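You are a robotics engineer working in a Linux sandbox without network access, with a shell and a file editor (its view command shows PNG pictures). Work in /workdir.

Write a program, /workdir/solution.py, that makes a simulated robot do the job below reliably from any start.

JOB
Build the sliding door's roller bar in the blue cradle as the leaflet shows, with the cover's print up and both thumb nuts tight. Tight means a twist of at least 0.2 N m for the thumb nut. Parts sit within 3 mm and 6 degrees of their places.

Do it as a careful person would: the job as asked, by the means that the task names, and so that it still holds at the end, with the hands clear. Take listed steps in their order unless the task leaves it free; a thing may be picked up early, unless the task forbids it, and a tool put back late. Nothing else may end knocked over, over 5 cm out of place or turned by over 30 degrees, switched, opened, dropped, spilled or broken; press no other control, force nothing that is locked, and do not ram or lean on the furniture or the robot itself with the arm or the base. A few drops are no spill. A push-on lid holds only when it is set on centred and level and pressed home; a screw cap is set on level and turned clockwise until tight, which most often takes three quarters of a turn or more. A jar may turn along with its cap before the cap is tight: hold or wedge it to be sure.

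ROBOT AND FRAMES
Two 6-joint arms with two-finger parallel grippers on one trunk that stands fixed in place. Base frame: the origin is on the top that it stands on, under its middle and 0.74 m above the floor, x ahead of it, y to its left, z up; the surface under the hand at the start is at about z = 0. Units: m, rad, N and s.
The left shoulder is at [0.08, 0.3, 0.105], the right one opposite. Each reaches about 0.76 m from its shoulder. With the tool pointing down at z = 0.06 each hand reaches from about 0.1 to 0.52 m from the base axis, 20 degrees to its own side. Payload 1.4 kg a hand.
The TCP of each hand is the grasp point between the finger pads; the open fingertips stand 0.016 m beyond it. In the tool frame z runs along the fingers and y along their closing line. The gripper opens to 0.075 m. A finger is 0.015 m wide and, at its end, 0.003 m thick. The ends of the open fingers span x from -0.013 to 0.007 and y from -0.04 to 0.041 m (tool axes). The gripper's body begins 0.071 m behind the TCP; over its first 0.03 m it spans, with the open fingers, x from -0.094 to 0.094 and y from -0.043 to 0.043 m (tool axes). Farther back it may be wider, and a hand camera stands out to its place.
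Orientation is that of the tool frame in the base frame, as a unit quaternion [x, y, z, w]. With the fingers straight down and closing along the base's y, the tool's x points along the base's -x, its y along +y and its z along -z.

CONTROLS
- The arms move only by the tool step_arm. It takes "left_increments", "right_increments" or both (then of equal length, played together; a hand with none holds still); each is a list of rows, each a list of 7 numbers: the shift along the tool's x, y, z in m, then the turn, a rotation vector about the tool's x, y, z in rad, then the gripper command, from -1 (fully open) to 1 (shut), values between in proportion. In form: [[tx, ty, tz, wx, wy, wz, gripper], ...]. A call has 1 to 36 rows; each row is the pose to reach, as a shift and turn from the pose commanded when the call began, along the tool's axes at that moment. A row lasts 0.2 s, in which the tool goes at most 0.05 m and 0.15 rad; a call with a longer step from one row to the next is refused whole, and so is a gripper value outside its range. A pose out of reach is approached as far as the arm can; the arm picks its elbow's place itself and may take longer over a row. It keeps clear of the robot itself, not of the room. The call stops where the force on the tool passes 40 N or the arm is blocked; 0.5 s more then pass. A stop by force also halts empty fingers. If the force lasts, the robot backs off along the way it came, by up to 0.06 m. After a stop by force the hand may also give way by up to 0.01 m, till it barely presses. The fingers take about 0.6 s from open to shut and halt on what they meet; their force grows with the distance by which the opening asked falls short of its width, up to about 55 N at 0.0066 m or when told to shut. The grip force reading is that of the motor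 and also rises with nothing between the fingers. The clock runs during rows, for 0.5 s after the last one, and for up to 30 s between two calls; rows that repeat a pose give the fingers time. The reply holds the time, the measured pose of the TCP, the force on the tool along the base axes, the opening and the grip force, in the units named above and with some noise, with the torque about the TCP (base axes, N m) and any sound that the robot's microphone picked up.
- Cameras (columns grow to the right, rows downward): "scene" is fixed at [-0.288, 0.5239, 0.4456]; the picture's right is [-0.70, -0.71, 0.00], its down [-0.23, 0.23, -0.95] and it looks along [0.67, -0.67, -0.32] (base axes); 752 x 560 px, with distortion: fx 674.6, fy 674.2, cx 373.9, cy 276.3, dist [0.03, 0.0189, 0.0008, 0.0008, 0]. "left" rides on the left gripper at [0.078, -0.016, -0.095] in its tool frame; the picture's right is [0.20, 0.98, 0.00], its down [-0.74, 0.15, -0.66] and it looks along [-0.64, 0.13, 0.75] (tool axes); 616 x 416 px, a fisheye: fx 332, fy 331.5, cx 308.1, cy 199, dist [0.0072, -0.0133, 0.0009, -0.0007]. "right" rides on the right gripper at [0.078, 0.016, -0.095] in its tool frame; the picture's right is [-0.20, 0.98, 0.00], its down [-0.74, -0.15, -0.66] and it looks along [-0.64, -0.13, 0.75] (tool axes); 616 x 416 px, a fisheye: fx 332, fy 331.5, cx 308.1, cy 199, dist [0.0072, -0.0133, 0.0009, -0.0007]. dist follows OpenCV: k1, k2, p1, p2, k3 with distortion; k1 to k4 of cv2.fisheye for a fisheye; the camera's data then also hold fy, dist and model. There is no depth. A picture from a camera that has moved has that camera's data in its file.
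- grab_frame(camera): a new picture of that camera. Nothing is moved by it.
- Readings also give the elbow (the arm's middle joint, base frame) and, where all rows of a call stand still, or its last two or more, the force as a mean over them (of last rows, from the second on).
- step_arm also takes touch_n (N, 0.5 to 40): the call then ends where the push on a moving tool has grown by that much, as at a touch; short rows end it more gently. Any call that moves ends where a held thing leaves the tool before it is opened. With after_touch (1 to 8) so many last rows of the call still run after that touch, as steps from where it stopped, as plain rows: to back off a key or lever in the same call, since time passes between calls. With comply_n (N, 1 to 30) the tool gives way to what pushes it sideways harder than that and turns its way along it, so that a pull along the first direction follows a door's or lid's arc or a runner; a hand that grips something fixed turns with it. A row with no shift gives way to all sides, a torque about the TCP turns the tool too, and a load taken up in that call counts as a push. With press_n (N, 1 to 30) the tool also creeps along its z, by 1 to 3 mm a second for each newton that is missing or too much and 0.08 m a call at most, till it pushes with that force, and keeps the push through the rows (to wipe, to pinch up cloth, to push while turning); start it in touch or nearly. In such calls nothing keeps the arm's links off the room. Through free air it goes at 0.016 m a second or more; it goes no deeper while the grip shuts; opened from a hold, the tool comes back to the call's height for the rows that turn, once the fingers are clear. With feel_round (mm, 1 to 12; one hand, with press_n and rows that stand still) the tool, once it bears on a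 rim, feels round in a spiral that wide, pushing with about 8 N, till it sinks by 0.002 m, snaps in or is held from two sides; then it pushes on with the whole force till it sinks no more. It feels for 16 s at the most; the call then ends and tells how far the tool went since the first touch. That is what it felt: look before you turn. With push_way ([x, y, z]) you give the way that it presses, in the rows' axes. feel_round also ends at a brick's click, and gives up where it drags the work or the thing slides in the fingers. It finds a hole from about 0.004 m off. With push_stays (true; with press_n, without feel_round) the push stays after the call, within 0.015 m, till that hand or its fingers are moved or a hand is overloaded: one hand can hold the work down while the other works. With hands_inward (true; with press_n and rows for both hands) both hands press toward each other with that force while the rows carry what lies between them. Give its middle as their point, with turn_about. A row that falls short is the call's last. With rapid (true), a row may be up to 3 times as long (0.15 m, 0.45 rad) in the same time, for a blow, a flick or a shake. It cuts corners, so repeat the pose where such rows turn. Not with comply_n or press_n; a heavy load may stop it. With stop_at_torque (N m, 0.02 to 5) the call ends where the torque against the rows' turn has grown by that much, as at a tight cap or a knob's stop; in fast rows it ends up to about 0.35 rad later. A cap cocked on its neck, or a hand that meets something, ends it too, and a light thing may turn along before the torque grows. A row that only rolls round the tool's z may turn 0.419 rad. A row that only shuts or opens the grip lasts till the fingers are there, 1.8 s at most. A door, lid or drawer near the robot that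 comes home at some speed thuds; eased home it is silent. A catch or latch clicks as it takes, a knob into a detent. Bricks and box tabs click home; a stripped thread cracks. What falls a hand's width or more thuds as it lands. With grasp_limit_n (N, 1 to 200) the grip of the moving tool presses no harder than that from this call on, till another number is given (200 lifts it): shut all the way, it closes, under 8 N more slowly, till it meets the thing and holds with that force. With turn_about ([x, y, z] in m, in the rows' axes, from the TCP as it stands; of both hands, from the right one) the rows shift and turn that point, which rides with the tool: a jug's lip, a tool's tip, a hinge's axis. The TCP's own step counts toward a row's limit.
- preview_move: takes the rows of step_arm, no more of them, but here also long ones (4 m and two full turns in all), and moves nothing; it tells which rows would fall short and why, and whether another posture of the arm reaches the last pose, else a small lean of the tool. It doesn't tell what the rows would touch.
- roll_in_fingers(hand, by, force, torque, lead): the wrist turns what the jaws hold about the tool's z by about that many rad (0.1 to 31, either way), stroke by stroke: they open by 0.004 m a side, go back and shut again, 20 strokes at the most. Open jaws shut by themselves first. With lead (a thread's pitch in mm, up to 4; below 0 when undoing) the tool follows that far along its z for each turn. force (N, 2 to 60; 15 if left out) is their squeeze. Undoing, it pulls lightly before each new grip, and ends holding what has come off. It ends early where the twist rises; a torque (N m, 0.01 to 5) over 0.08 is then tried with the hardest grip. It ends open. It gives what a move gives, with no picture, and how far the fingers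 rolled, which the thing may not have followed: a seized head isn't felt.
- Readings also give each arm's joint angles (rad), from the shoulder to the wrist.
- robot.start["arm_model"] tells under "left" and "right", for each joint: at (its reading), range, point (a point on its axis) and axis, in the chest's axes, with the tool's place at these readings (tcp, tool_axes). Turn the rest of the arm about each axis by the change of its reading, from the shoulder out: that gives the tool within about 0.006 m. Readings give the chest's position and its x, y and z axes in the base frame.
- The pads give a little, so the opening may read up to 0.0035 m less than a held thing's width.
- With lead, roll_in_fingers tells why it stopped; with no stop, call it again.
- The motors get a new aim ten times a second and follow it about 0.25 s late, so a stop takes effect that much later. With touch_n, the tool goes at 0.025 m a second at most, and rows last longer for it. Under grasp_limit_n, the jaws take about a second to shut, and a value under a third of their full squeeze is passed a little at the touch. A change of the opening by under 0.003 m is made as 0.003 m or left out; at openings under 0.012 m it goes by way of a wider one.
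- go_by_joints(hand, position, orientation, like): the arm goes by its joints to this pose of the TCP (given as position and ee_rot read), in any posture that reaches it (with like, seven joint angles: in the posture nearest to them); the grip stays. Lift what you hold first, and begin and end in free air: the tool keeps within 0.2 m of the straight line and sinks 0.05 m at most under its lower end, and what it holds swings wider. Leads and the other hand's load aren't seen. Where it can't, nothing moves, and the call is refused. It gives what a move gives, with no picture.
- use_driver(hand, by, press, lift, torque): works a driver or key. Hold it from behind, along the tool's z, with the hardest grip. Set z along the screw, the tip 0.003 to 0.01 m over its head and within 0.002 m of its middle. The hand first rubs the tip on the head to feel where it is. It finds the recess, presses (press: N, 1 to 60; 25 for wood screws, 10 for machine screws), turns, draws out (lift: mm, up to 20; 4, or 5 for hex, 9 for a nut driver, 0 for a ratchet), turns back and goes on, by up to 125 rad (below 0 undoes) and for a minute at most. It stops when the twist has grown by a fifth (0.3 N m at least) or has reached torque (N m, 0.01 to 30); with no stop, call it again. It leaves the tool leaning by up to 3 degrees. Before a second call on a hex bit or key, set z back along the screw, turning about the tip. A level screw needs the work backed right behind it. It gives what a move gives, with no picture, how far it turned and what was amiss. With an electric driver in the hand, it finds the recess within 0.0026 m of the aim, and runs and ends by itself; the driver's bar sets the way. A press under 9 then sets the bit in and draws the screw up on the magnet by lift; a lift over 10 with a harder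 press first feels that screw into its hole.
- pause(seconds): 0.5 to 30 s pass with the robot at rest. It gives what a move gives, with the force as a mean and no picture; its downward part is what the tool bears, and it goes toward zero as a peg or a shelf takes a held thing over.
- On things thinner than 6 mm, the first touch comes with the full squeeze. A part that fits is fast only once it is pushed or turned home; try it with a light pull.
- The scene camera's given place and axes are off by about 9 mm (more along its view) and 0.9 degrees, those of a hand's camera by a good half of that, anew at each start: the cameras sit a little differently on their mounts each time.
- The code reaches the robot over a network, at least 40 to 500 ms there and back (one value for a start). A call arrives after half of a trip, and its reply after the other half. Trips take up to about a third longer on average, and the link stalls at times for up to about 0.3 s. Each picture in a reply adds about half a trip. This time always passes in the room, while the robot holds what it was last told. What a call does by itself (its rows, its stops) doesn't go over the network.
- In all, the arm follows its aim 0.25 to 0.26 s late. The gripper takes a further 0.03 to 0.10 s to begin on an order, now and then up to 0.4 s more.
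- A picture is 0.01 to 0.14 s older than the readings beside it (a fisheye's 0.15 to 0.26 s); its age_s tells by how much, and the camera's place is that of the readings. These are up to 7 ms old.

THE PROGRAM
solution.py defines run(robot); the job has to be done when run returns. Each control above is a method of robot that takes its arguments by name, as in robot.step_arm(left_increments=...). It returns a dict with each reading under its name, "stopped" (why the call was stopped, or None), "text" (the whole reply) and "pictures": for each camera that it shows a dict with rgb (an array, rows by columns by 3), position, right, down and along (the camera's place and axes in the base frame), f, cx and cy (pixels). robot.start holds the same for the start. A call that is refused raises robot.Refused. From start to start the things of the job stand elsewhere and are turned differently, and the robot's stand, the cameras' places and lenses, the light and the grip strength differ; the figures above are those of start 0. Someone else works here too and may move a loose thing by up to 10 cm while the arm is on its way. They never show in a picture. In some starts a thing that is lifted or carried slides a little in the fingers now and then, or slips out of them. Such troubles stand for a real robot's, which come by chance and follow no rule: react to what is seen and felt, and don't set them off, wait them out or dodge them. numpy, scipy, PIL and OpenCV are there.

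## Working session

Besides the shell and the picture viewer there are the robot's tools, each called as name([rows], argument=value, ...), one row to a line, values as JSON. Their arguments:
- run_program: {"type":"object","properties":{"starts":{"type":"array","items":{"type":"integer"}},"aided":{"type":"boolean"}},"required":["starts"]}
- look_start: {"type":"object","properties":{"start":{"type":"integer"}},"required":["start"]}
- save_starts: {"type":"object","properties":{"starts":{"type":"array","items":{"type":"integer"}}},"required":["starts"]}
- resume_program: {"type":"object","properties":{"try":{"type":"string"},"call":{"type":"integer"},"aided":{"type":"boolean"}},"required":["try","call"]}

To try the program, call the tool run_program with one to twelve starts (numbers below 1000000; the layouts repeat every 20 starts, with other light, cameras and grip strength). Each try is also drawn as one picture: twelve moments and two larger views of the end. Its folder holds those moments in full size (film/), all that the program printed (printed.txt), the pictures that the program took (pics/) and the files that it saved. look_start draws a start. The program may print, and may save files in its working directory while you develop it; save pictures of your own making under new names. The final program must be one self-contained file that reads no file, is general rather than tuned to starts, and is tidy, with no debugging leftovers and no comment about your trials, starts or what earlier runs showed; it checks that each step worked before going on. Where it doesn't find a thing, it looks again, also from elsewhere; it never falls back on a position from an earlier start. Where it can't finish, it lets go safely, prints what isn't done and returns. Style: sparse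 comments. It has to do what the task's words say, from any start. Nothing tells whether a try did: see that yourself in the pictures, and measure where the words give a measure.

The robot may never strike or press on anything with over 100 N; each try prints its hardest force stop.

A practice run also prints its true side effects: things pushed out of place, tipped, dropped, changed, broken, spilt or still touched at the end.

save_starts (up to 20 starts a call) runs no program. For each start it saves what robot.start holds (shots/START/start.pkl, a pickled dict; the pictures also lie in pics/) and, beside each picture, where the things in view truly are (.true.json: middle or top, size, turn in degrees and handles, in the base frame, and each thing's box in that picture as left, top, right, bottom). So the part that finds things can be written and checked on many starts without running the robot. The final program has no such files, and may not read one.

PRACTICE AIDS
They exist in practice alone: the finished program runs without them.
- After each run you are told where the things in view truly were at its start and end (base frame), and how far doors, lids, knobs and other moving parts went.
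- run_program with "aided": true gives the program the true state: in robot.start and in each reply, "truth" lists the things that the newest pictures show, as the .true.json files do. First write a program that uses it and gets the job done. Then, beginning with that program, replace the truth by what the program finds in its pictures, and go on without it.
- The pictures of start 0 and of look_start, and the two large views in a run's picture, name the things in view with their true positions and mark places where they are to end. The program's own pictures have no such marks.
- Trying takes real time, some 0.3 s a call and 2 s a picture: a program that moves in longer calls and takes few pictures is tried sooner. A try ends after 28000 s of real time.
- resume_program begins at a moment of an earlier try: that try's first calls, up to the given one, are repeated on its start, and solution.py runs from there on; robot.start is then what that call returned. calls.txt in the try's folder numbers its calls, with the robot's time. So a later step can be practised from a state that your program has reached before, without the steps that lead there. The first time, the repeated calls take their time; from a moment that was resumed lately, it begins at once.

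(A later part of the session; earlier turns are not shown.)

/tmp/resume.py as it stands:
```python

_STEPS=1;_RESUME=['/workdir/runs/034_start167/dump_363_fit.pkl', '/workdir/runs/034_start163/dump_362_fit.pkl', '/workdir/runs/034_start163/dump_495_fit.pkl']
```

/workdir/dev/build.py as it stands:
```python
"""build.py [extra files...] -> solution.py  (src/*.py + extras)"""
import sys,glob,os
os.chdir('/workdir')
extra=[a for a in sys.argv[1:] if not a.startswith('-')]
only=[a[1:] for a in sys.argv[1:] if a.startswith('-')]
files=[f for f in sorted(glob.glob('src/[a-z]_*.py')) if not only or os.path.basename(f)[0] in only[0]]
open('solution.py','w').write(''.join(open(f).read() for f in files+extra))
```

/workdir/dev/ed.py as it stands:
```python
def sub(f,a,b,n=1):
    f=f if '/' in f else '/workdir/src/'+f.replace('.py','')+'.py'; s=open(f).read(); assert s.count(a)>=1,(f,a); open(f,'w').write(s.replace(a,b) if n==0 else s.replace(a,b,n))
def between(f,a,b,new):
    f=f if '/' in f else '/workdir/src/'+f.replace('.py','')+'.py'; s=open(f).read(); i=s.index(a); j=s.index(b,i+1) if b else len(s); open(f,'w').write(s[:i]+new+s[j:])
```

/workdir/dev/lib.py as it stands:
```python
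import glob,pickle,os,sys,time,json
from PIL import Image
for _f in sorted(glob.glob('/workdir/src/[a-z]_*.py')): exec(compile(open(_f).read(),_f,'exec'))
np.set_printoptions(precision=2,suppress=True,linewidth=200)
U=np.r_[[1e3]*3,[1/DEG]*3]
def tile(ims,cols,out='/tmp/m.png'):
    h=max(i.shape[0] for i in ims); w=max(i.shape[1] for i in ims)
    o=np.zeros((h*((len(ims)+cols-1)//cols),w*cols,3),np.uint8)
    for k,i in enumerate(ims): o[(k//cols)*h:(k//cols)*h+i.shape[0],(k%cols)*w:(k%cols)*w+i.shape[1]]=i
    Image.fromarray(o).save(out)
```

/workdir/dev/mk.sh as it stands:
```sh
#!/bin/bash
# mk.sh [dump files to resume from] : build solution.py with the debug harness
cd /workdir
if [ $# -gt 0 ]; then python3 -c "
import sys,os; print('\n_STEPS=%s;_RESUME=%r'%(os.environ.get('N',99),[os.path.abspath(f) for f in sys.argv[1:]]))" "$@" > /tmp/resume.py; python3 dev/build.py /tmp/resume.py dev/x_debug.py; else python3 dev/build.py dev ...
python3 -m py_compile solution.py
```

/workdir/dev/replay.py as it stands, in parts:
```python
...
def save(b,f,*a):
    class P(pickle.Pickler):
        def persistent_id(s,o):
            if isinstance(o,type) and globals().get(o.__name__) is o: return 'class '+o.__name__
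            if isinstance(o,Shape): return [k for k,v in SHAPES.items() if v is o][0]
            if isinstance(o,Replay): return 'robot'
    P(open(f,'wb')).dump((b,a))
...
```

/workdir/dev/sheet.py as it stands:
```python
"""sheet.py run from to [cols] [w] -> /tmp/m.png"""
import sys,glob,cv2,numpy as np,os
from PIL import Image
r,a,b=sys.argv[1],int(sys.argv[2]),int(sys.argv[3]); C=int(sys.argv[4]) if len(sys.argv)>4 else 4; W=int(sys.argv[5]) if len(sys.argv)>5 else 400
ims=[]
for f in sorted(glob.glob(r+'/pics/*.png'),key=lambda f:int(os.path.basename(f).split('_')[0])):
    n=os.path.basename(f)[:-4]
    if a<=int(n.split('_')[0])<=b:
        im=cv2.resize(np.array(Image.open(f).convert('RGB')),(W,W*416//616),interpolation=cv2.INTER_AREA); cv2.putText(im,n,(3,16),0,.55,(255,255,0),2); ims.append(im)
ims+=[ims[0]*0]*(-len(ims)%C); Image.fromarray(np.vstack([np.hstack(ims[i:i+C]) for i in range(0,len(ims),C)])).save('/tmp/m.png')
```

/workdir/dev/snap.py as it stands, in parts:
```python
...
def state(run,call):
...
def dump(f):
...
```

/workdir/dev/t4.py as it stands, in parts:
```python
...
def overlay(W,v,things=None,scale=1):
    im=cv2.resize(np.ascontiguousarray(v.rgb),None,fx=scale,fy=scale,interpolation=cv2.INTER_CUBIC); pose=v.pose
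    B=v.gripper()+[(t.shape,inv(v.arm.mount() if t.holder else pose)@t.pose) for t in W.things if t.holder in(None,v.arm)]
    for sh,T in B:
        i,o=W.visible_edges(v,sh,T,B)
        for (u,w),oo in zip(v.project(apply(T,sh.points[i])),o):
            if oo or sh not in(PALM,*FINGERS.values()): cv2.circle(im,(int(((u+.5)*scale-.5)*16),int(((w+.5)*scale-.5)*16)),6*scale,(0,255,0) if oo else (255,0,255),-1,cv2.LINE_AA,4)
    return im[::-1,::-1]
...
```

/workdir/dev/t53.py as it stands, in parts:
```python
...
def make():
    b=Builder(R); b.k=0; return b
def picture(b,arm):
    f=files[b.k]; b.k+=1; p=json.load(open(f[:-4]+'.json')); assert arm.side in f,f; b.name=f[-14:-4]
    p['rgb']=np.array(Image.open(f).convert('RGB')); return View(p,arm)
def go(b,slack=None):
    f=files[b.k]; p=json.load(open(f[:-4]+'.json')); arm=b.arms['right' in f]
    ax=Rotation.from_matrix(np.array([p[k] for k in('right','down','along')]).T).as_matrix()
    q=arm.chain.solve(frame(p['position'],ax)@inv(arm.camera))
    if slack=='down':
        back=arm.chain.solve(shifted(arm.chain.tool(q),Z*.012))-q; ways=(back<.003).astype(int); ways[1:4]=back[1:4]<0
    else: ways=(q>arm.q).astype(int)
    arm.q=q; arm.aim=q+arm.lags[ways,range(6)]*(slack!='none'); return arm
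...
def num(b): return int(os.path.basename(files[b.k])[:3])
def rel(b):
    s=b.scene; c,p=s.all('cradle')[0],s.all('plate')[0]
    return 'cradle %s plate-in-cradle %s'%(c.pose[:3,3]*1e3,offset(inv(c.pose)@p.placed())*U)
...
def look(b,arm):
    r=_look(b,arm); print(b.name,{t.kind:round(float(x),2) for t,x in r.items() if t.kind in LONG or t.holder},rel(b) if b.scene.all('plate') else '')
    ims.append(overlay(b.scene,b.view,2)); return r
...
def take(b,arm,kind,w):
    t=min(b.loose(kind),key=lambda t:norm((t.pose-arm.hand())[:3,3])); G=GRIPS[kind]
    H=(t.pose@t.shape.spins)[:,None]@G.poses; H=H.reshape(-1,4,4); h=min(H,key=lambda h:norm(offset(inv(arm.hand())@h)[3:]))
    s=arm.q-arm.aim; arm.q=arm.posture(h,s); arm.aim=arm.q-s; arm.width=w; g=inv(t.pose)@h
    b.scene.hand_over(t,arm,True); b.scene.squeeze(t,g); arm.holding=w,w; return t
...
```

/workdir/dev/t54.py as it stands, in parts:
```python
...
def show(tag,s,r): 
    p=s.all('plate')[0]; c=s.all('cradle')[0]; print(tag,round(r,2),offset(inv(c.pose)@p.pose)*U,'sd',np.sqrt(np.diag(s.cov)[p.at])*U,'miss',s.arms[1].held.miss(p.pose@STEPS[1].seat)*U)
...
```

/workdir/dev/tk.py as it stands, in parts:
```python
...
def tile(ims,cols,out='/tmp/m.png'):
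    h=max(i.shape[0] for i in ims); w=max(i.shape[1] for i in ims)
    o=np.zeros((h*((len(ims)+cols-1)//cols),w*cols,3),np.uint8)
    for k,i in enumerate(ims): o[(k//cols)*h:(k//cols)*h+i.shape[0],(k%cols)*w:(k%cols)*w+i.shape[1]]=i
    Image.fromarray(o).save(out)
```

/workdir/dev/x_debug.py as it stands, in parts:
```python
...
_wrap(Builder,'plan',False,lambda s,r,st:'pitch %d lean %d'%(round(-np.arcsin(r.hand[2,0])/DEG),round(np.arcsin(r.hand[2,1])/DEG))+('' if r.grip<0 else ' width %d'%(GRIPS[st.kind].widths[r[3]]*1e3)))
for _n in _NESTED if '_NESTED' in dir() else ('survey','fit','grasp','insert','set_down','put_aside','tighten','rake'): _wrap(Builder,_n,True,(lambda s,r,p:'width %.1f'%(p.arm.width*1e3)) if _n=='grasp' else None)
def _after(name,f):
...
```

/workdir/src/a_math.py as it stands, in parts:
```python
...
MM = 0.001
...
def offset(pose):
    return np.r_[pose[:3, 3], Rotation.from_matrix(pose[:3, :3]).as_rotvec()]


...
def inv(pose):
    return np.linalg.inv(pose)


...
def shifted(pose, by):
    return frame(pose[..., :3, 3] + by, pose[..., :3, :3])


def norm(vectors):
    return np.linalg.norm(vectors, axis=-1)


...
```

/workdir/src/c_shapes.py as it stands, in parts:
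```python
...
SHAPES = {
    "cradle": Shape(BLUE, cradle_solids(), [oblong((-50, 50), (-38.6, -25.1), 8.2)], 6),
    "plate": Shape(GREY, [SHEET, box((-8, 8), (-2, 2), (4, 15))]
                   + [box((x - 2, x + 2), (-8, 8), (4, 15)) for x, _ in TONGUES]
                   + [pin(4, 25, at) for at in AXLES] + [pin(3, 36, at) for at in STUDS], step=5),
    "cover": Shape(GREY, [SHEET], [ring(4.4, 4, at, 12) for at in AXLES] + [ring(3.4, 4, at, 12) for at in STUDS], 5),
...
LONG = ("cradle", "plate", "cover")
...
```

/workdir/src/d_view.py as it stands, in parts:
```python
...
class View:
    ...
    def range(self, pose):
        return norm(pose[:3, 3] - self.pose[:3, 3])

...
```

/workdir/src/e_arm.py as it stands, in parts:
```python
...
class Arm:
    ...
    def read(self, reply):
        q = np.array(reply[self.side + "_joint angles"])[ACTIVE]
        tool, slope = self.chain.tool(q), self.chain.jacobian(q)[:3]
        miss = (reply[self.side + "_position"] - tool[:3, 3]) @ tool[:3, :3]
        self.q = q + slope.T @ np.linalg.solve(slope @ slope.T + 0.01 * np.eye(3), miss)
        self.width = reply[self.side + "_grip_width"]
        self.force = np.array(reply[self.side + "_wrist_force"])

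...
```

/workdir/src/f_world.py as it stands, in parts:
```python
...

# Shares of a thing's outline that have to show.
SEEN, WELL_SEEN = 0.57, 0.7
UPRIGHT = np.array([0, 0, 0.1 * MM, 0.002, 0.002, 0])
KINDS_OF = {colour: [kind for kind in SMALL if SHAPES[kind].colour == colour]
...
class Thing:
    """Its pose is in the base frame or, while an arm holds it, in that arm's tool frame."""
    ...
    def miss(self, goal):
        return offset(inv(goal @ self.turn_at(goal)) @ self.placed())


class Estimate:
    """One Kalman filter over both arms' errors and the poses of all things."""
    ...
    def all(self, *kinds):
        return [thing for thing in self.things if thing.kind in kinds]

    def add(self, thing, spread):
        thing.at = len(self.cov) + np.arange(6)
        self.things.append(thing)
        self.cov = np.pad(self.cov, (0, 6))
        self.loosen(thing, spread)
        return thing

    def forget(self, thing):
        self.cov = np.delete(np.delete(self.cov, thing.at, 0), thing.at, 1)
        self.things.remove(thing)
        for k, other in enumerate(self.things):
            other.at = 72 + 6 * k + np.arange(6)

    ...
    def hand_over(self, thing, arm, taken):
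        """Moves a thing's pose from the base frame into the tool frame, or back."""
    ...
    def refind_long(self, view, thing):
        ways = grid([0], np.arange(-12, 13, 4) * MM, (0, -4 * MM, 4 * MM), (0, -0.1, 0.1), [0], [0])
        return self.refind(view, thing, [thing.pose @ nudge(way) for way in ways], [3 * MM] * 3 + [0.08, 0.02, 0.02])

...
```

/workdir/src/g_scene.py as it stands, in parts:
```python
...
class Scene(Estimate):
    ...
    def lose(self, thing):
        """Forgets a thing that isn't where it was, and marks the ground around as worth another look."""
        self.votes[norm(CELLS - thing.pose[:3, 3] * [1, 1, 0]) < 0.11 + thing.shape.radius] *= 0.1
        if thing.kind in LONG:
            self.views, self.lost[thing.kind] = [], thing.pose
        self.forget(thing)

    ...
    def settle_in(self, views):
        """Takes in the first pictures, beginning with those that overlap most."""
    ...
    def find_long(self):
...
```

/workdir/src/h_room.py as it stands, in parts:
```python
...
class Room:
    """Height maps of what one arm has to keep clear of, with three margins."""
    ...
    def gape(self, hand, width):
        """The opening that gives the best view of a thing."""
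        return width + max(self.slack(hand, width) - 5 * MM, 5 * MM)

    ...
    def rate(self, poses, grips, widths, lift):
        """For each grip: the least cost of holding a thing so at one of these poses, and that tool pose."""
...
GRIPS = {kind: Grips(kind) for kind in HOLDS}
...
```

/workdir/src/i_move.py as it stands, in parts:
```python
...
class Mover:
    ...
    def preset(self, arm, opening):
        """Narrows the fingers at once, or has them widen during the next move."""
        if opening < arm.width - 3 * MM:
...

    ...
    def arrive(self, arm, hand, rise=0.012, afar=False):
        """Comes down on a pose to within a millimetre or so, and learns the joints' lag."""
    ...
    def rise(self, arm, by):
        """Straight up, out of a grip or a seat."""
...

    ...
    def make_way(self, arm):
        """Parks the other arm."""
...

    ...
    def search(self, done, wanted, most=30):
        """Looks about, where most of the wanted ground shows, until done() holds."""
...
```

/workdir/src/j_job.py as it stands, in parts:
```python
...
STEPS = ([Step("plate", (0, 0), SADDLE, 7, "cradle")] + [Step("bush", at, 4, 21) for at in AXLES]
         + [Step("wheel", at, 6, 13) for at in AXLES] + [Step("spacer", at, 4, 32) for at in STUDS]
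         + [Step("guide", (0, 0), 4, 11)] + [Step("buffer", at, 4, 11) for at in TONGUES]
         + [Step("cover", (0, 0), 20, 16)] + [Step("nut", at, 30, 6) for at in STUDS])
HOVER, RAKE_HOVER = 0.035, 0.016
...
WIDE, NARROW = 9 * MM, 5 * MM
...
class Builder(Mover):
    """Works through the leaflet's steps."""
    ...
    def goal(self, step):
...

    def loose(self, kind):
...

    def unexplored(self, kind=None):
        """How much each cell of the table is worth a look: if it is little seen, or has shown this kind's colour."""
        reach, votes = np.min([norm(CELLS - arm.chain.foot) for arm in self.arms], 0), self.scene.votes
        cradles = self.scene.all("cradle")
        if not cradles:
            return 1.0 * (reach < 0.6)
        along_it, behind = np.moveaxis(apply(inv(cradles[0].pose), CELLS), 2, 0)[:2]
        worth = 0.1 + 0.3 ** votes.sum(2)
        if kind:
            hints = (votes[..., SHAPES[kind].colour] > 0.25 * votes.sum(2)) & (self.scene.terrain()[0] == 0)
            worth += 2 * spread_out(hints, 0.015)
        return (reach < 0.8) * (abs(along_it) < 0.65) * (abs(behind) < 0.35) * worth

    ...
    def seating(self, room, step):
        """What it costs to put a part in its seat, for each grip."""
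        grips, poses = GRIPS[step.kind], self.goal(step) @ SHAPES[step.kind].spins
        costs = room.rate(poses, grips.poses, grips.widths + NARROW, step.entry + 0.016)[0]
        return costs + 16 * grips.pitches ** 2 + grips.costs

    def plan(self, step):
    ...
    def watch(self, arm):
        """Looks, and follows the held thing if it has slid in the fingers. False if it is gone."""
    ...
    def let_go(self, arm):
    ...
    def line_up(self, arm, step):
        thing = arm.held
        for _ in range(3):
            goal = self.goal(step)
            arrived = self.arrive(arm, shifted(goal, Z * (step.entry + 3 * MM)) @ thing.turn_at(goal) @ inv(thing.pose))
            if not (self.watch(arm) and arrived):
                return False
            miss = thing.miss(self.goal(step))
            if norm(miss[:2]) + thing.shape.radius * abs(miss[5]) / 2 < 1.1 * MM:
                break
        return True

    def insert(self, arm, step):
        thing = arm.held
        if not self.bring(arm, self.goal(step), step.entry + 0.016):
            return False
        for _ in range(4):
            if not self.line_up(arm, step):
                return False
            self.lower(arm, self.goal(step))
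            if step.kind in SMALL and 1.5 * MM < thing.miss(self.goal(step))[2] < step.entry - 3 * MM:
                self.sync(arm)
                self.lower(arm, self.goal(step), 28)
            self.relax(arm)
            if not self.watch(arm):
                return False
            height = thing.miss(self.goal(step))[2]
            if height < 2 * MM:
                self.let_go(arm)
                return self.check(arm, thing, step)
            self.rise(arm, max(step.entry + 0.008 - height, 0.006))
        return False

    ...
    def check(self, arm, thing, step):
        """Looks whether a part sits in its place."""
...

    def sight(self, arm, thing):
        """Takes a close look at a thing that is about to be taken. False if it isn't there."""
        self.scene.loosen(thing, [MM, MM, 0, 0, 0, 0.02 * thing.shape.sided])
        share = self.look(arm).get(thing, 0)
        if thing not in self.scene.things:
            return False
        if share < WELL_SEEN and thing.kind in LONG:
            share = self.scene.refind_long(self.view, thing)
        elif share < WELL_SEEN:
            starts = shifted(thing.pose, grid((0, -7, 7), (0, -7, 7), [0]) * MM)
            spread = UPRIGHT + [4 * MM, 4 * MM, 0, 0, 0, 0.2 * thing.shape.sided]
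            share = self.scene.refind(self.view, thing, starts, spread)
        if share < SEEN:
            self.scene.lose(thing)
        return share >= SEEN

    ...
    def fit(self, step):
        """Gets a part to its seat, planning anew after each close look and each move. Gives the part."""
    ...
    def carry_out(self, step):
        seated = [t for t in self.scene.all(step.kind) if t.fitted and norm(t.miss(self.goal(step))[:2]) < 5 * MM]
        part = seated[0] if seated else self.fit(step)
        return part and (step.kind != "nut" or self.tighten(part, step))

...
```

View /tmp/m.png

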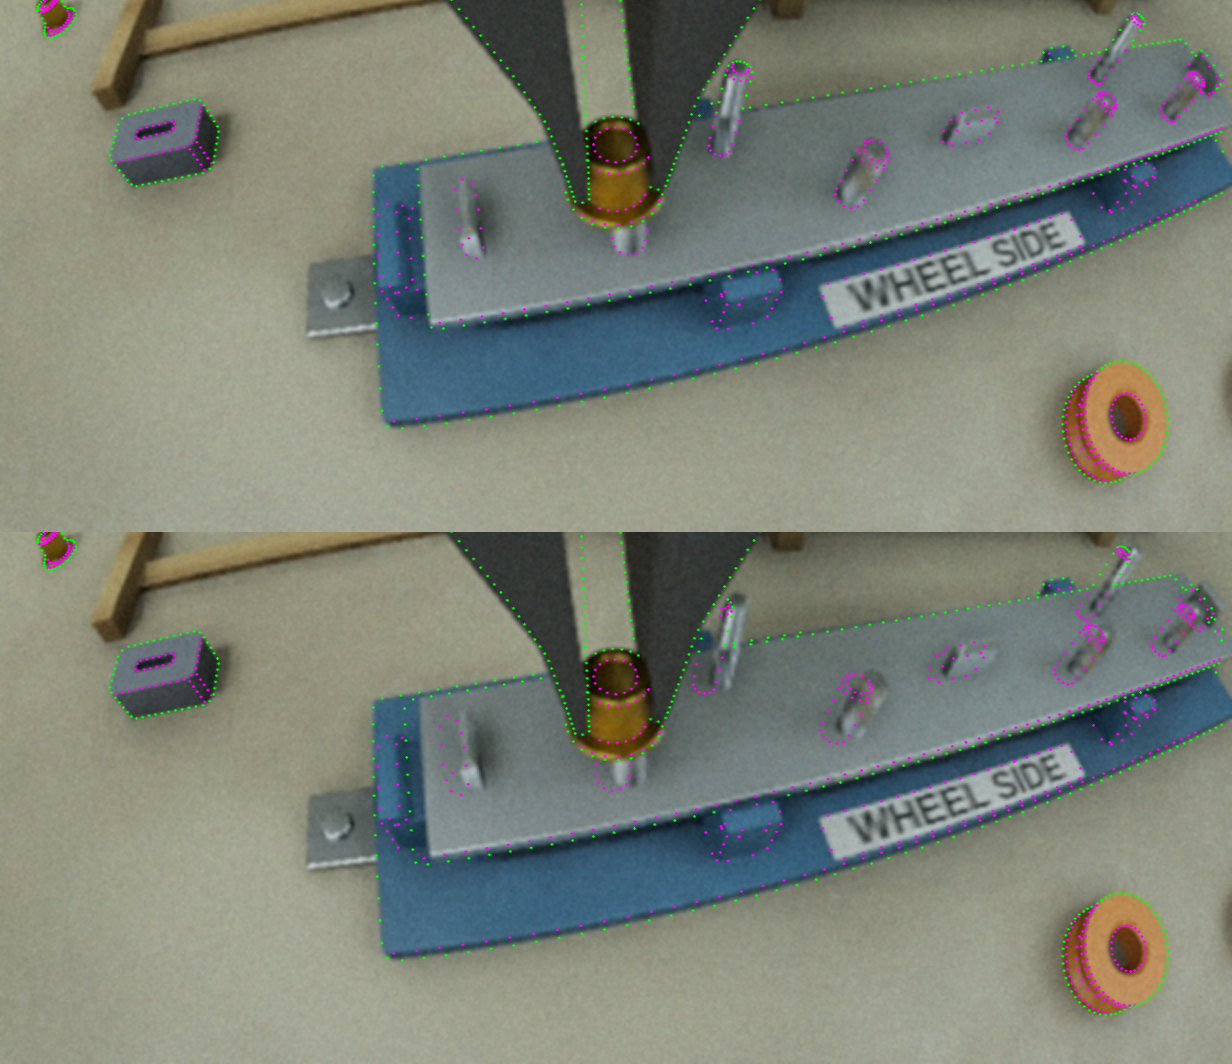

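```bash
cd /workdir && cat > dev/t55.py <<'E'
from t53 import *
_rf=Estimate.refind
def rf(s,v,t,p,sp):
    r=_rf(s,v,t,p,sp); print('   refind',round(r,2),offset(t.pose)*U if t.holder else ''); ims[-1]=overlay(s,v,2); return r
Estimate.refind=rf
b=make(); b.scene.settle_in([b.picture(go(b)) for _ in range(16)]); b.scene.find_long()
while num(b)<64: b.look(go(b)); b.scene.find_long()
arm=go(b,'down'); arm.width=.034; b.sight(arm,b.scene.all('plate')[0]); t=take(b,arm,'plate',.0036); P0=t.pose.copy()
from replay import save
b.robot=None
while num(b)<89:
    save(b,'/tmp/s188_%d.pkl'%num(b)); b.watch(go(b,'down' if num(b)<84 else 'none')); print('   in hand',offset(inv(P0)@t.pose)*U,rel(b))
b.scene.hand_over(t,arm,False); arm.width=.034; save(b,'/tmp/s188_89.pkl'); print(b.check(go(b),t,STEPS[0])); b.scene.refind_long(b.view,t); print(rel(b))
tile([i[200:,420:880] for i in ims[-4:]],4)
E
cd dev && OMP_NUM_THREADS=1 python3 t55.py | tail -22
```

```text
/049_right {'cradle': 0.84, 'cover': 0.97, 'plate': 0.67} cradle [ 339.57 -245.66   -0.02] plate-in-cradle [-138.52  -72.11    5.92    0.75    8.14 -167.96]
/051_right {'cradle': 1.0, 'cover': 0.97} cradle [ 339.56 -245.68   -0.01] plate-in-cradle [-138.52  -72.11    5.92    0.75    8.14 -167.96]
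/054_right {} cradle [ 339.61 -245.71   -0.01] plate-in-cradle [-138.52  -72.11    5.93    0.75    8.14 -167.96]
/058_right {'cradle': 0.92, 'cover': 0.96, 'plate': 0.65} cradle [ 339.62 -245.83   -0.01] plate-in-cradle [-138.54  -72.12    5.94    0.73    8.14 -167.95]
/060_right {'cradle': 0.93, 'cover': 0.99, 'plate': 0.52} cradle [ 339.63 -245.87   -0.01] plate-in-cradle [-138.55  -72.14    5.98    0.73    8.11 -167.95]
/064_right {'cradle': 0.91, 'cover': 1.0, 'plate': 0.99} cradle [ 339.66 -245.75   -0.01] plate-in-cradle [-138.56  -72.6     5.88    0.73    8.04 -167.94]
/073_right {'cradle': 1.0, 'cover': 0.92, 'plate': 0.62} cradle [ 339.67 -245.69   -0.01] plate-in-cradle [-0.85 -0.9  43.49 -0.25 -0.53  0.18]
   refind 1.0 [  -0.94   -0.01   22.43    0.32 -179.7     0.72]
   in hand [ 1.78 -0.01 -0.43  0.46  0.25 -0.2 ] cradle [ 339.67 -245.69   -0.01] plate-in-cradle [ 1.02 -0.96 43.25  0.03 -0.41  0.09]
/076_right {'cradle': 1.0, 'cover': 0.99, 'plate': 0.97} cradle [ 339.68 -245.65   -0.01] plate-in-cradle [ 1.45 -0.6  32.99  0.17 -0.33 -0.13]
   in hand [ 1.75  0.   -0.44  0.43  0.3  -0.2 ] cradle [ 339.68 -245.65   -0.01] plate-in-cradle [ 1.45 -0.6  32.99  0.17 -0.33 -0.13]
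/078_right {'cradle': 1.0, 'cover': 0.98, 'plate': 0.98} cradle [ 339.7  -245.62   -0.01] plate-in-cradle [ 1.01  0.14 32.97  0.31 -0.19  0.23]
   in hand [ 1.73  0.02 -0.46  0.45  0.38 -0.2 ] cradle [ 339.7  -245.62   -0.01] plate-in-cradle [ 1.01  0.14 32.97  0.31 -0.19  0.23]
/081_right {'cradle': 1.0, 'cover': 0.99, 'plate': 0.76} cradle [ 339.69 -245.61   -0.01] plate-in-cradle [-0.13  0.12 34.3   0.03 -2.86 -0.22]
   in hand [ 1.72  0.01 -0.99  0.45 -2.29 -0.19] cradle [ 339.69 -245.61   -0.01] plate-in-cradle [-0.13  0.12 34.3   0.03 -2.86 -0.22]
/084_right {'cradle': 1.0, 'cover': 1.0, 'plate': 0.67} cradle [ 339.7  -245.61   -0.02] plate-in-cradle [ 3.62 -0.47 29.38  0.2  -2.63 -0.06]
   refind 0.96 [ -1.45   0.08  26.92  -0.34 178.96  -1.82]
   in hand [ 2.29  0.08 -4.92  1.17 -1.08 -0.22] cradle [ 339.7  -245.61   -0.02] plate-in-cradle [ 4.14 -0.41 25.79  0.91 -0.3  -0.07]
/089_right {'cradle': 1.0, 'cover': 0.91, 'plate': 0.72} cradle [ 339.67 -245.66   -0.02] plate-in-cradle [ 0.45 -0.29 26.54 -0.69 -0.68 -0.12]
False
   refind 1.0 
cradle [ 339.66 -245.66   -0.02] plate-in-cradle [ 4.39 -0.39 25.91  0.39 -0.66 -0.15]
```

View /tmp/m.png

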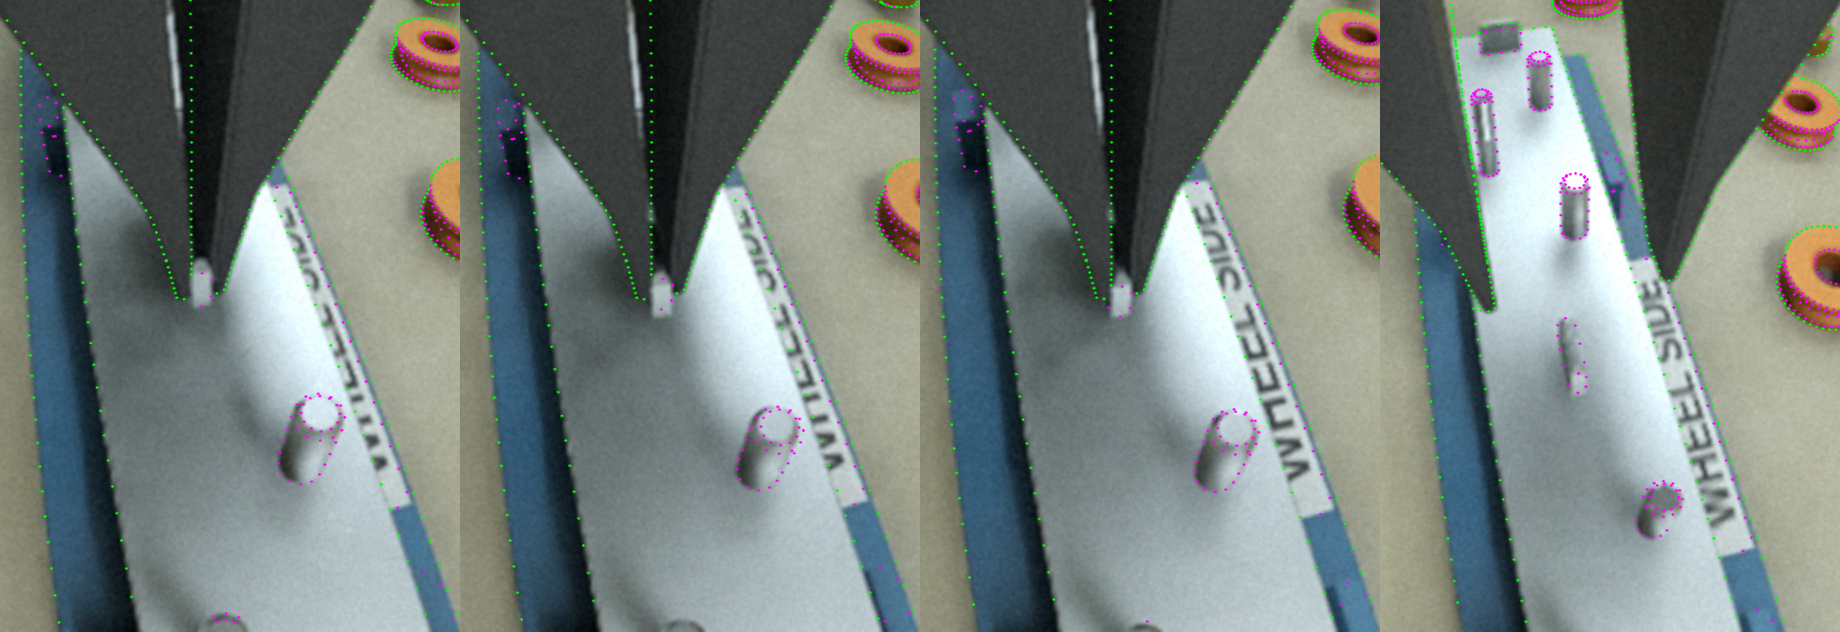

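```bash
cd /workdir && cat > dev/t56.py <<'E'
import glob,re,collections,numpy as np
H=collections.defaultdict(list); C=collections.defaultdict(list); R=collections.defaultdict(list); D=collections.defaultdict(list)
for f in sorted(glob.glob('runs/02[89]_*/log.txt')+glob.glob('runs/03[0148]_*/log.txt')):
    L=open(f).read().split('\n'); kind=None
    for i,l in enumerate(L):
        m=re.search(r'\] fit (\w+)@',l)
        if m: kind=m[1]
        if ' slid ' in l and 'look' in l:
            m=re.search(r'\{'+kind+r':([\d.]+)',l)
            if m: H[kind].append(float(m[1])); v=np.array(re.search(r'slid \[([^\]]*)\]',l)[1].split(),float); R[kind].append(np.linalg.norm(v[3:]))
        if 'released' in l:
            j=i-1; rf=None
            if 'refind' in L[j]: rf=float(L[j].split('->')[1]); j-=1
            m=re.search(kind+r':([\d.]+)',L[j]); s=float(m[1]) if m else -1; C[kind].append(s)
            v=np.array(re.search(r'\[([^\]]*)\]',l)[1].split(),float); D[kind].append(np.linalg.norm(v[:3]))
            if rf is not None or 'False' in l: print(f[5:-8],kind,s,rf,l.strip())
np.set_printoptions(precision=2,suppress=True)
for k in H: print(k,'held',len(H[k]),np.percentile(H[k],[2,5,10,25,50]),'turn',np.percentile(R[k],[50,75,90,95]),'check',len(C[k]),np.percentile(C[k],[0,5,10,25,50]),'miss',np.percentile(D[k],[50,90,97]))
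E
python3 dev/t56.py
```

```text
028_start75 buffer 0.6 0.958 released [ 0.8 -0.2  0.2 -0.3  0.3 -0. ] 0.958
030_start82 wheel 1.0 None released [-0.9  0.  -2.4  0.3  0.1 -0. ] False
030_start85 nut 0.97 None released [-0.4 -0.  -3.9 -0.1 -0.2 -0. ] False
030_start90 nut 1.0 None released [-0.4  0.3 -3.5 -0.2 -0.1  0. ] False
030_start90 nut 0.97 None released [-0.3  0.3 -2.9  0.  -0.1  0. ] False
030_start90 nut 0.87 None released [-0.4  0.3 -3.1  0.  -0.5 -0. ] False
030_start90 nut 0.93 None released [-0.2  0.3 -3.4 -0.2 -0.5 -0. ] False
030_start93 wheel 1.0 None released [-1.   0.  -2.6 -0.1 -0.5 -0. ] False
030_start96 cover 0.97 None released [ 0.1 -0.5  3.6 -0.4  1.4 -0.3] False
031_start108 buffer 0.65 0.857 released [-0.4  0.4 -0.3 -0.  -0.5  0. ] True
031_start110 buffer 0.68 0.778 released [ 0.2 -0.1  0.  -0.   0.5  0.8] True
031_start112 buffer 0.67 0.739 released [-1.2 -1.   1.  -4.4 -0.8 -2.4] False
034_start160 plate 0.23 0.589 released [-5.5  2.4  3.4 -0.6  1.2  0.6] False
034_start161 bush 0.94 None released [ 0.3 -0.2 -0.2  0.7 -5.6  0. ] False
034_start161 cover 0.66 0.987 released [ 0.7 -0.1  0.2 -0.   0.  -0.1] True
plate held 176 [0.62 0.65 0.76 0.86 0.93] turn [0.2  0.41 0.81 1.23] check 38 [0.23 0.73 0.86 0.98 0.99] miss [0.37 0.72 1.01]
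bush held 487 [0.82 0.88 0.92 0.94 1.  ] turn [0.51 0.8  1.   1.1 ] check 140 [0.92 0.93 0.96 0.97 1.  ] miss [0.33 0.54 0.7 ]
wheel held 467 [0.9  0.93 0.95 0.98 1.  ] turn [0.3  0.5  0.71 0.91] check 140 [0.89 1.   1.   1.   1.  ] miss [0.54 0.83 1.07]
spacer held 240 [0.81 0.89 0.92 1.   1.  ] turn [0.4 0.7 1.  1.1] check 66 [-1.    0.94  0.97  1.    1.  ] miss [0.35 0.46 0.55]
guide held 149 [0.93 0.95 0.96 0.97 1.  ] turn [0.2  0.4  0.51 0.6 ] check 33 [0.9  0.96 0.97 1.   1.  ] miss [0.46 0.75 0.78]
buffer held 252 [0.71 0.8  0.83 0.89 0.94] turn [0.19 0.3  0.41 0.51] check 69 [0.6  0.69 0.81 0.85 0.9 ] miss [0.37 0.64 0.71]
cover held 201 [0.65 0.77 0.94 0.98 1.  ] turn [0.1  0.2  0.4  0.62] check 31 [0.66 0.77 0.88 0.97 0.99] miss [0.41 0.87 1.27]
nut held 243 [0.77 0.82 0.83 0.9  0.95] turn [0.14 0.24 0.5  0.71] check 68 [-1.   -1.   -1.   -1.   -0.07] miss [0.21 0.5  3.42]
```

```bash
cd /workdir && cat dev/ed.py; grep -n "WELL_SEEN\|self.seating(" src/*.py; cat > dev/t57.py <<'E'
"""ghost test: check() on an empty seat, from the pictures in which the part is held above it"""
from snap import *
import re
os.chdir('/workdir')
out=collections.defaultdict(list)
for run in sys.argv[1:]:
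    L=open(run+'/log.txt').read().split('\n'); k=-1; calls={}
    for i,l in enumerate(L):
        m=re.search(r'\] fit (\w+@\[.*\])',l)
        if m: k=[j for j,s in enumerate(STEPS) if '%s@%s'%(s.kind,(s.seat[:2,3]*1e3).round().astype(int))==m[1]][0]
        if 'released' in l and 'True' in l: calls[k]=int(re.findall(r'#(\d+)',L[i-2]+L[i-1])[-1])
    for k,c in calls.items():
        for j in range(k+1,len(STEPS)):
            st=STEPS[j]
            if st.kind in LONG or norm((st.seat-STEPS[k].seat)[:2,3])>.08 or (st.kind=='nut' and k<14) or (st.kind=='wheel' and k<j-4) or (j>8 and st.kind!='nut' and k<5): continue
            W,v=state(run,c); b=Builder.__new__(Builder); b.scene=W; b.arms=W.arms; b.picture=lambda arm:v
            t=W.add(Thing(st.kind,b.goal(st)),UPRIGHT); r=b.check(v.arm,t,st)
            out[st.kind].append('FIT' if r else 'g' if t in W.things else '.')
for k in out: print(k,''.join(out[k]))
E
cd dev; (OMP_NUM_THREADS=1 python3 t57.py runs/034_start161 runs/034_start164 runs/034_start166 & OMP_NUM_THREADS=1 python3 t57.py runs/034_start175 runs/034_start177 runs/034_start178; wait)
```

```text
def sub(f,a,b,n=1):
    f=f if '/' in f else '/workdir/src/'+f.replace('.py','')+'.py'; s=open(f).read(); assert s.count(a)>=1,(f,a); open(f,'w').write(s.replace(a,b) if n==0 else s.replace(a,b,n))
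def between(f,a,b,new):
    f=f if '/' in f else '/workdir/src/'+f.replace('.py','')+'.py'; s=open(f).read(); i=s.index(a); j=s.index(b,i+1) if b else len(s); open(f,'w').write(s[:i]+new+s[j:])
src/f_world.py:6:SEEN, WELL_SEEN = 0.57, 0.7
src/j_job.py:129:        seating = {arm: self.seating(room, step) for arm, room in rooms.items()}
src/j_job.py:192:        play -= 0.01 * np.minimum(self.seating(Room(self.scene, taker, parked=True), step), 40)
src/j_job.py:241:            if share < WELL_SEEN or norm((thing.pose - before)[:3, 3]) > 1.2 * MM:
src/j_job.py:408:        if share < WELL_SEEN:
src/j_job.py:429:        if share < WELL_SEEN and thing.kind in LONG:
src/j_job.py:431:        elif share < WELL_SEEN:
bush ............
wheel ........................
spacer ..g.........
buffer ..g.........
guide ............
nut ......
bush ............
wheel ........................
spacer ............
buffer ...g........
guide ............
nut ......
```

```bash
cd /workdir && python3 - <<'E'
import sys; sys.path.insert(0,'dev')
from ed import *
sub('f_world','''# Shares of a thing's outline that have to show.
SEEN, WELL_SEEN = 0.57, 0.7
''','''# Shares of a thing's outline that have to show. A strip's long edges fit even where it lies off lengthwise.
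SEEN = 0.57
WELL_SEEN = {kind: 0.88 if kind in LONG else 0.7 for kind in SHAPES}
''')
sub('j_job','if share < WELL_SEEN or norm((thing.pose - before)[:3, 3]) > 1.2 * MM:','if share < WELL_SEEN[thing.kind] or norm((thing.pose - before)[:3, 3]) > 1.2 * MM:')
sub('j_job','''        if share < WELL_SEEN:
            pitch''','''        if share < WELL_SEEN[thing.kind]:
            pitch''')
sub('j_job','if share < WELL_SEEN and thing.kind in LONG:','if share < WELL_SEEN[thing.kind] and thing.kind in LONG:')
sub('j_job','elif share < WELL_SEEN:','elif share < WELL_SEEN[thing.kind]:')
sub('j_job','''            height = thing.miss(self.goal(step))[2]
            if height < 2 * MM:
                self.let_go(arm)
                return self.check(arm, thing, step)
            self.rise(arm, max(step.entry + 0.008 - height, 0.006))
''','''            miss = thing.miss(self.goal(step))
            if miss[2] < 2 * MM and norm(miss[:2]) < 3 * MM:
                self.let_go(arm)
                return self.check(arm, thing, step)
            self.rise(arm, max(step.entry + 0.008 - miss[2], 0.006))
''')
sub('j_job','''        """What it costs to put a part in its seat, for each grip."""
        grips, poses = GRIPS[step.kind], self.goal(step) @ SHAPES[step.kind].spins
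        costs = room.rate(poses, grips.poses, grips.widths + NARROW, step.entry + 0.016)[0]
        return costs + 16 * grips.pitches ** 2 + grips.costs
''','''        """For each grip: what it costs to put a part in its seat, and the tool's pose."""
        grips, poses = GRIPS[step.kind], self.goal(step) @ SHAPES[step.kind].spins
        costs, hands = room.rate(poses, grips.poses, grips.widths + NARROW, step.entry + 0.016)
        return costs + 16 * grips.pitches ** 2 + grips.costs, hands
''')
sub('j_job','self.seating(room, step) for arm','self.seating(room, step)[0] for arm')
sub('j_job','parked=True), step), 40)','parked=True), step)[0], 40)')
sub('j_job','''    def sight(self, arm, thing):''','''    def inspect(self, step):
        """Looks whether a small part sits in this seat after all. Gives the part."""
        ways = {arm: self.seating(Room(self.scene, arm, self.astray(step), True), step) for arm in self.arms}
        arm, (costs, hands) = min(ways.items(), key=lambda way: way[1][0].min())
        if step.kind in LONG or np.isinf(costs.min()):
            return None
        hover = shifted(hands[costs.argmin()], Z * HOVER)
        self.make_way(arm)
        self.preset(arm, Room(self.scene, arm).gape(hover, GRIPS[step.kind].widths[costs.argmin()]))
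        if self.arrive(arm, hover, afar=True):
            for thing in self.astray(step):
                self.scene.forget(thing)
            thing = self.scene.add(Thing(step.kind, self.goal(step)), UPRIGHT)
            if self.check(arm, thing, step):
                return thing

    def sight(self, arm, thing):''')
sub('j_job','''    def unexplored(self''','''    def astray(self, step):
        """Parts that lie at this step's seat without being in it."""
        return [t for t in self.scene.all(step.kind) if not (t.fitted or t.holder)
                and norm((t.pose - self.goal(step))[:2, 3]) < 0.025]

    def unexplored(self''')
E
grep -n "astray\|given_up" src/j_job.py
```

```text
45:        return [thing for thing in self.scene.all(kind) if not (thing.fitted or thing.holder or thing.given_up)]
47:    def astray(self, step):
132:        astray = [t for t in self.loose(step.kind) if norm((t.pose - self.goal(step))[:2, 3]) < 0.025]
133:        rooms = {arm: Room(self.scene, arm, astray, True) for arm in self.arms}
140:        for thing, arm in itertools.product(astray or self.loose(step.kind), self.arms):
255:        """Forgets a thing that has gone astray, and looks for it around its last place."""
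430:        ways = {arm: self.seating(Room(self.scene, arm, self.astray(step), True), step) for arm in self.arms}
438:            for thing in self.astray(step):
478:                thing.given_up = True
540:                thing.given_up = False
```

```bash
cd /workdir && python3 - <<'E'
import sys; sys.path.insert(0,'dev')
from ed import *
between('j_job','    def inspect(self, step):','    def sight(self','''    def inspect(self, step):
        """Looks whether a small part that was lost from sight sits in this seat after all. Gives the part."""
        ways = [(*self.seating(Room(self.scene, arm, parked=True), step), arm) for arm in self.arms]
        costs, hands, arm = min(ways, key=lambda way: way[0].min())
        if step.kind in LONG or self.astray(step) or np.isinf(costs.min()):
            return None
        hover = shifted(hands[costs.argmin()], Z * HOVER)
        self.make_way(arm)
        self.preset(arm, Room(self.scene, arm).gape(hover, GRIPS[step.kind].widths[costs.argmin()]))
        if not self.arrive(arm, hover, afar=True):
            return None
        thing = self.scene.add(Thing(step.kind, self.goal(step)), UPRIGHT)
        return thing if self.check(arm, thing, step) else None

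''')
sub('j_job','astray = [t for t in self.loose(step.kind) if norm((t.pose - self.goal(step))[:2, 3]) < 0.025]','astray = [thing for thing in self.astray(step) if not thing.given_up]')
sub('j_job','part = seated[0] if seated else self.fit(step)','part = seated[0] if seated else self.fit(step) or self.inspect(step)')
E
cd dev && OMP_NUM_THREADS=1 python3 t55.py | tail -15 | cut -c1-200; cat > t58.py <<'E'
from t53 import *
b,_=dump('/tmp/s188_89.pkl'); t=b.scene.all('plate')[0]; print(b.check(go(b),t,STEPS[0]),rel(b))
E
OMP_NUM_THREADS=1 python3 t58.py
```

```text
   in hand [ 1.78 -0.01 -0.43  0.46  0.25 -0.2 ] cradle [ 339.67 -245.69   -0.01] plate-in-cradle [ 1.02 -0.96 43.25  0.03 -0.41  0.09]
/076_right {'cradle': 1.0, 'cover': 0.99, 'plate': 0.97} cradle [ 339.68 -245.65   -0.01] plate-in-cradle [ 1.45 -0.6  32.99  0.17 -0.33 -0.13]
   in hand [ 1.75  0.   -0.44  0.43  0.3  -0.2 ] cradle [ 339.68 -245.65   -0.01] plate-in-cradle [ 1.45 -0.6  32.99  0.17 -0.33 -0.13]
/078_right {'cradle': 1.0, 'cover': 0.98, 'plate': 0.98} cradle [ 339.7  -245.62   -0.01] plate-in-cradle [ 1.01  0.14 32.97  0.31 -0.19  0.23]
   in hand [ 1.73  0.02 -0.46  0.45  0.38 -0.2 ] cradle [ 339.7  -245.62   -0.01] plate-in-cradle [ 1.01  0.14 32.97  0.31 -0.19  0.23]
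/081_right {'cradle': 1.0, 'cover': 0.99, 'plate': 0.76} cradle [ 339.69 -245.61   -0.01] plate-in-cradle [-0.13  0.12 34.3   0.03 -2.86 -0.22]
   refind 1.0 [  -0.89    0.06   26.74    0.17 -179.64    0.97]
   in hand [ 1.74  0.06 -4.74  0.61  0.31 -0.11] cradle [ 339.69 -245.61   -0.01] plate-in-cradle [-0.08  0.14 30.55  0.2  -0.26 -0.14]
/084_right {'cradle': 1.0, 'cover': 1.0, 'plate': 0.92} cradle [ 339.7  -245.61   -0.01] plate-in-cradle [ 3.7  -0.43 25.89  0.39 -0.33 -0.01]
   in hand [ 1.85  0.06 -4.82  0.65 -1.1  -0.15] cradle [ 339.7  -245.61   -0.01] plate-in-cradle [ 3.7  -0.43 25.89  0.39 -0.33 -0.01]
/089_right {'cradle': 1.0, 'cover': 0.91, 'plate': 0.71} cradle [ 339.66 -245.66   -0.02] plate-in-cradle [ 0.46 -0.29 26.55 -0.69 -0.7  -0.12]
   refind 0.99 
False
   refind 1.0 
cradle [ 339.66 -245.66   -0.02] plate-in-cradle [ 4.32 -0.38 25.95  0.43 -0.67 -0.15]
/089_right {'cradle': 1.0, 'cover': 0.91, 'plate': 0.71} cradle [ 339.66 -245.66   -0.02] plate-in-cradle [ 0.46 -0.29 26.55 -0.69 -0.7  -0.12]
False cradle [ 339.66 -245.66   -0.02] plate-in-cradle [ 4.11 -0.37 26.1   0.48 -0.68 -0.13]
```

```bash
cd /workdir
ls runs/038_start188/*.pkl; cat > dev/x_lose.py <<'E'

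_ck=Builder.check; _once=[]
def _ck2(s,arm,t,step):
    r=_ck(s,arm,t,step)
    if not _once:
        _once.append(1); s.scene.lose(t); return False
    return r
Builder.check=_ck2
E
f=$(ls -t runs/038_start188/dump_*_fit.pkl | sort -t_ -k3 -n | tail -1); echo $f; python3 -c "print('\n_STEPS=2;_RESUME=[%r]'%'/workdir/$f')" > /tmp/resume.py; sed -i "s/'tighten','rake')/'tighten','rake','inspect')/" dev/x_debug.py; python3 dev/build.py /tmp/resume.py dev/x_debug.py dev/x_lose.py
```

```text
runs/038_start188/dump_106_fit.pkl
runs/038_start188/dump_124_fit.pkl
runs/038_start188/dump_45_fit.pkl
runs/038_start188/dump_66_fit.pkl
runs/038_start188/dump_89_fit.pkl
runs/038_start188/log.pkl
runs/038_start188/snaps.pkl
runs/038_start188/dump_124_fit.pkl
```

resume_program(try="038_start188", call=124)

```text
start 188: the program ran to its end; ended at 639 s after 122 calls; force stops 0; side effects: none; picture: runs/039_start188/film.png
truly, at the start (base frame, m): axle plate middle [0.256, -0.111, 0.023], turned 102.0 degrees; flanged bush middle [0.352, 0.151, 0.008], turned -47.0 degrees; grooved wheel middle [0.275, -0.479, 0.006], turned 93.0 degrees; flanged bush middle [0.101, 0.025, 0.008], turned -108.0 degrees; grooved wheel middle [0.206, -0.365, 0.006], turned -42.0 degrees; flanged bush middle [0.502, 0.108, 0.008], turned 171.0 degrees; grooved wheel middle [0.233, -0.28, 0.006], turned -169.0 degrees; flanged bush middle [0.124, 0.069, 0.008], turned 149.0 degrees; grooved wheel middle [0.369, -0.681, 0.006], turned 71.0 degrees; spacer sleeve middle [0.115, 0.169, 0.008], turned 171.0 degrees; end buffer middle [0.396, 0.002, 0.008], turned -178.0 degrees; end buffer middle [0.407, 0.191, 0.008], turned 114.0 degrees; track guide middle [0.182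, -0.606, 0.008], turned -105.0 degrees; cover plate middle [0.442, -0.329, 0.016], turned -95.0 degrees; thumb nut middle [0.175, -0.42, 0.007], turned 11.0 degrees; thumb nut middle [0.361, -0.614, 0.007], turned 16.0 degrees
truly, at the end (base frame, m): axle plate middle [0.33, -0.249, 0.042], turned -90.0 degrees; flanged bush middle [0.319, -0.295, 0.036], turned -75.0 degrees; grooved wheel middle [0.275, -0.479, 0.006], turned 93.0 degrees; grooved wheel middle [0.206, -0.365, 0.006], turned -42.0 degrees; flanged bush middle [0.32, -0.354, 0.036], turned 80.0 degrees; flanged bush middle [0.319, -0.205, 0.036], turned 154.0 degrees; grooved wheel middle [0.369, -0.681, 0.006], turned 71.0 degrees; spacer sleeve middle [0.115, 0.169, 0.008], turned 171.0 degrees; spacer sleeve middle [0.202, 0.102, 0.008], turned -160.0 degrees; end buffer middle [0.407, 0.191, 0.008], turned 114.0 degrees; track guide middle [0.182, -0.606, 0.008], turned -105.0 degrees; cover plate middle [0.442, -0.329, 0.016], turned -95.0 degrees; thumb nut middle [0.175, -0.42, 0.007], turned 11.0 degrees; thumb nut middle [0.361, -0.614, 0.007], turned 16.0 degrees; plate rest middle [0.442, -0.329, 0.007], turned -95.0 degrees
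0 left
calls 122 pics 44 sim 639 cpu 32
```

```bash
cd /workdir && grep -A6 "inspect" runs/039_start188/log.txt | cut -c1-160; dev/mk.sh; cp -r src bak/src_040
```

```text
[587 #101] inspect bush@[105 -10]
  arrive R T[ 331 -351   85] afar=True -> True miss [ 0.3  1.1 -0.5  0.1  0.2 -0. ]
  look R -> {plate:0.85 cradle:0.63 bush:0.96} #104 jump [ 0.   0.2  0.2 -0.1  0.  -0.1]
  released [-0.2 -0.2 -0.1  0.  -0.1 -0. ] True
  -> bush[ 330 -351   28] 
[595 #104] fit wheel@[-105  -10]
  plan wheel@[-105  -10] -> (1.02 wheel[ 242 -278    0] R 5 T[ 243 -278   18] None) pitch 0 lean 0 width 36
```

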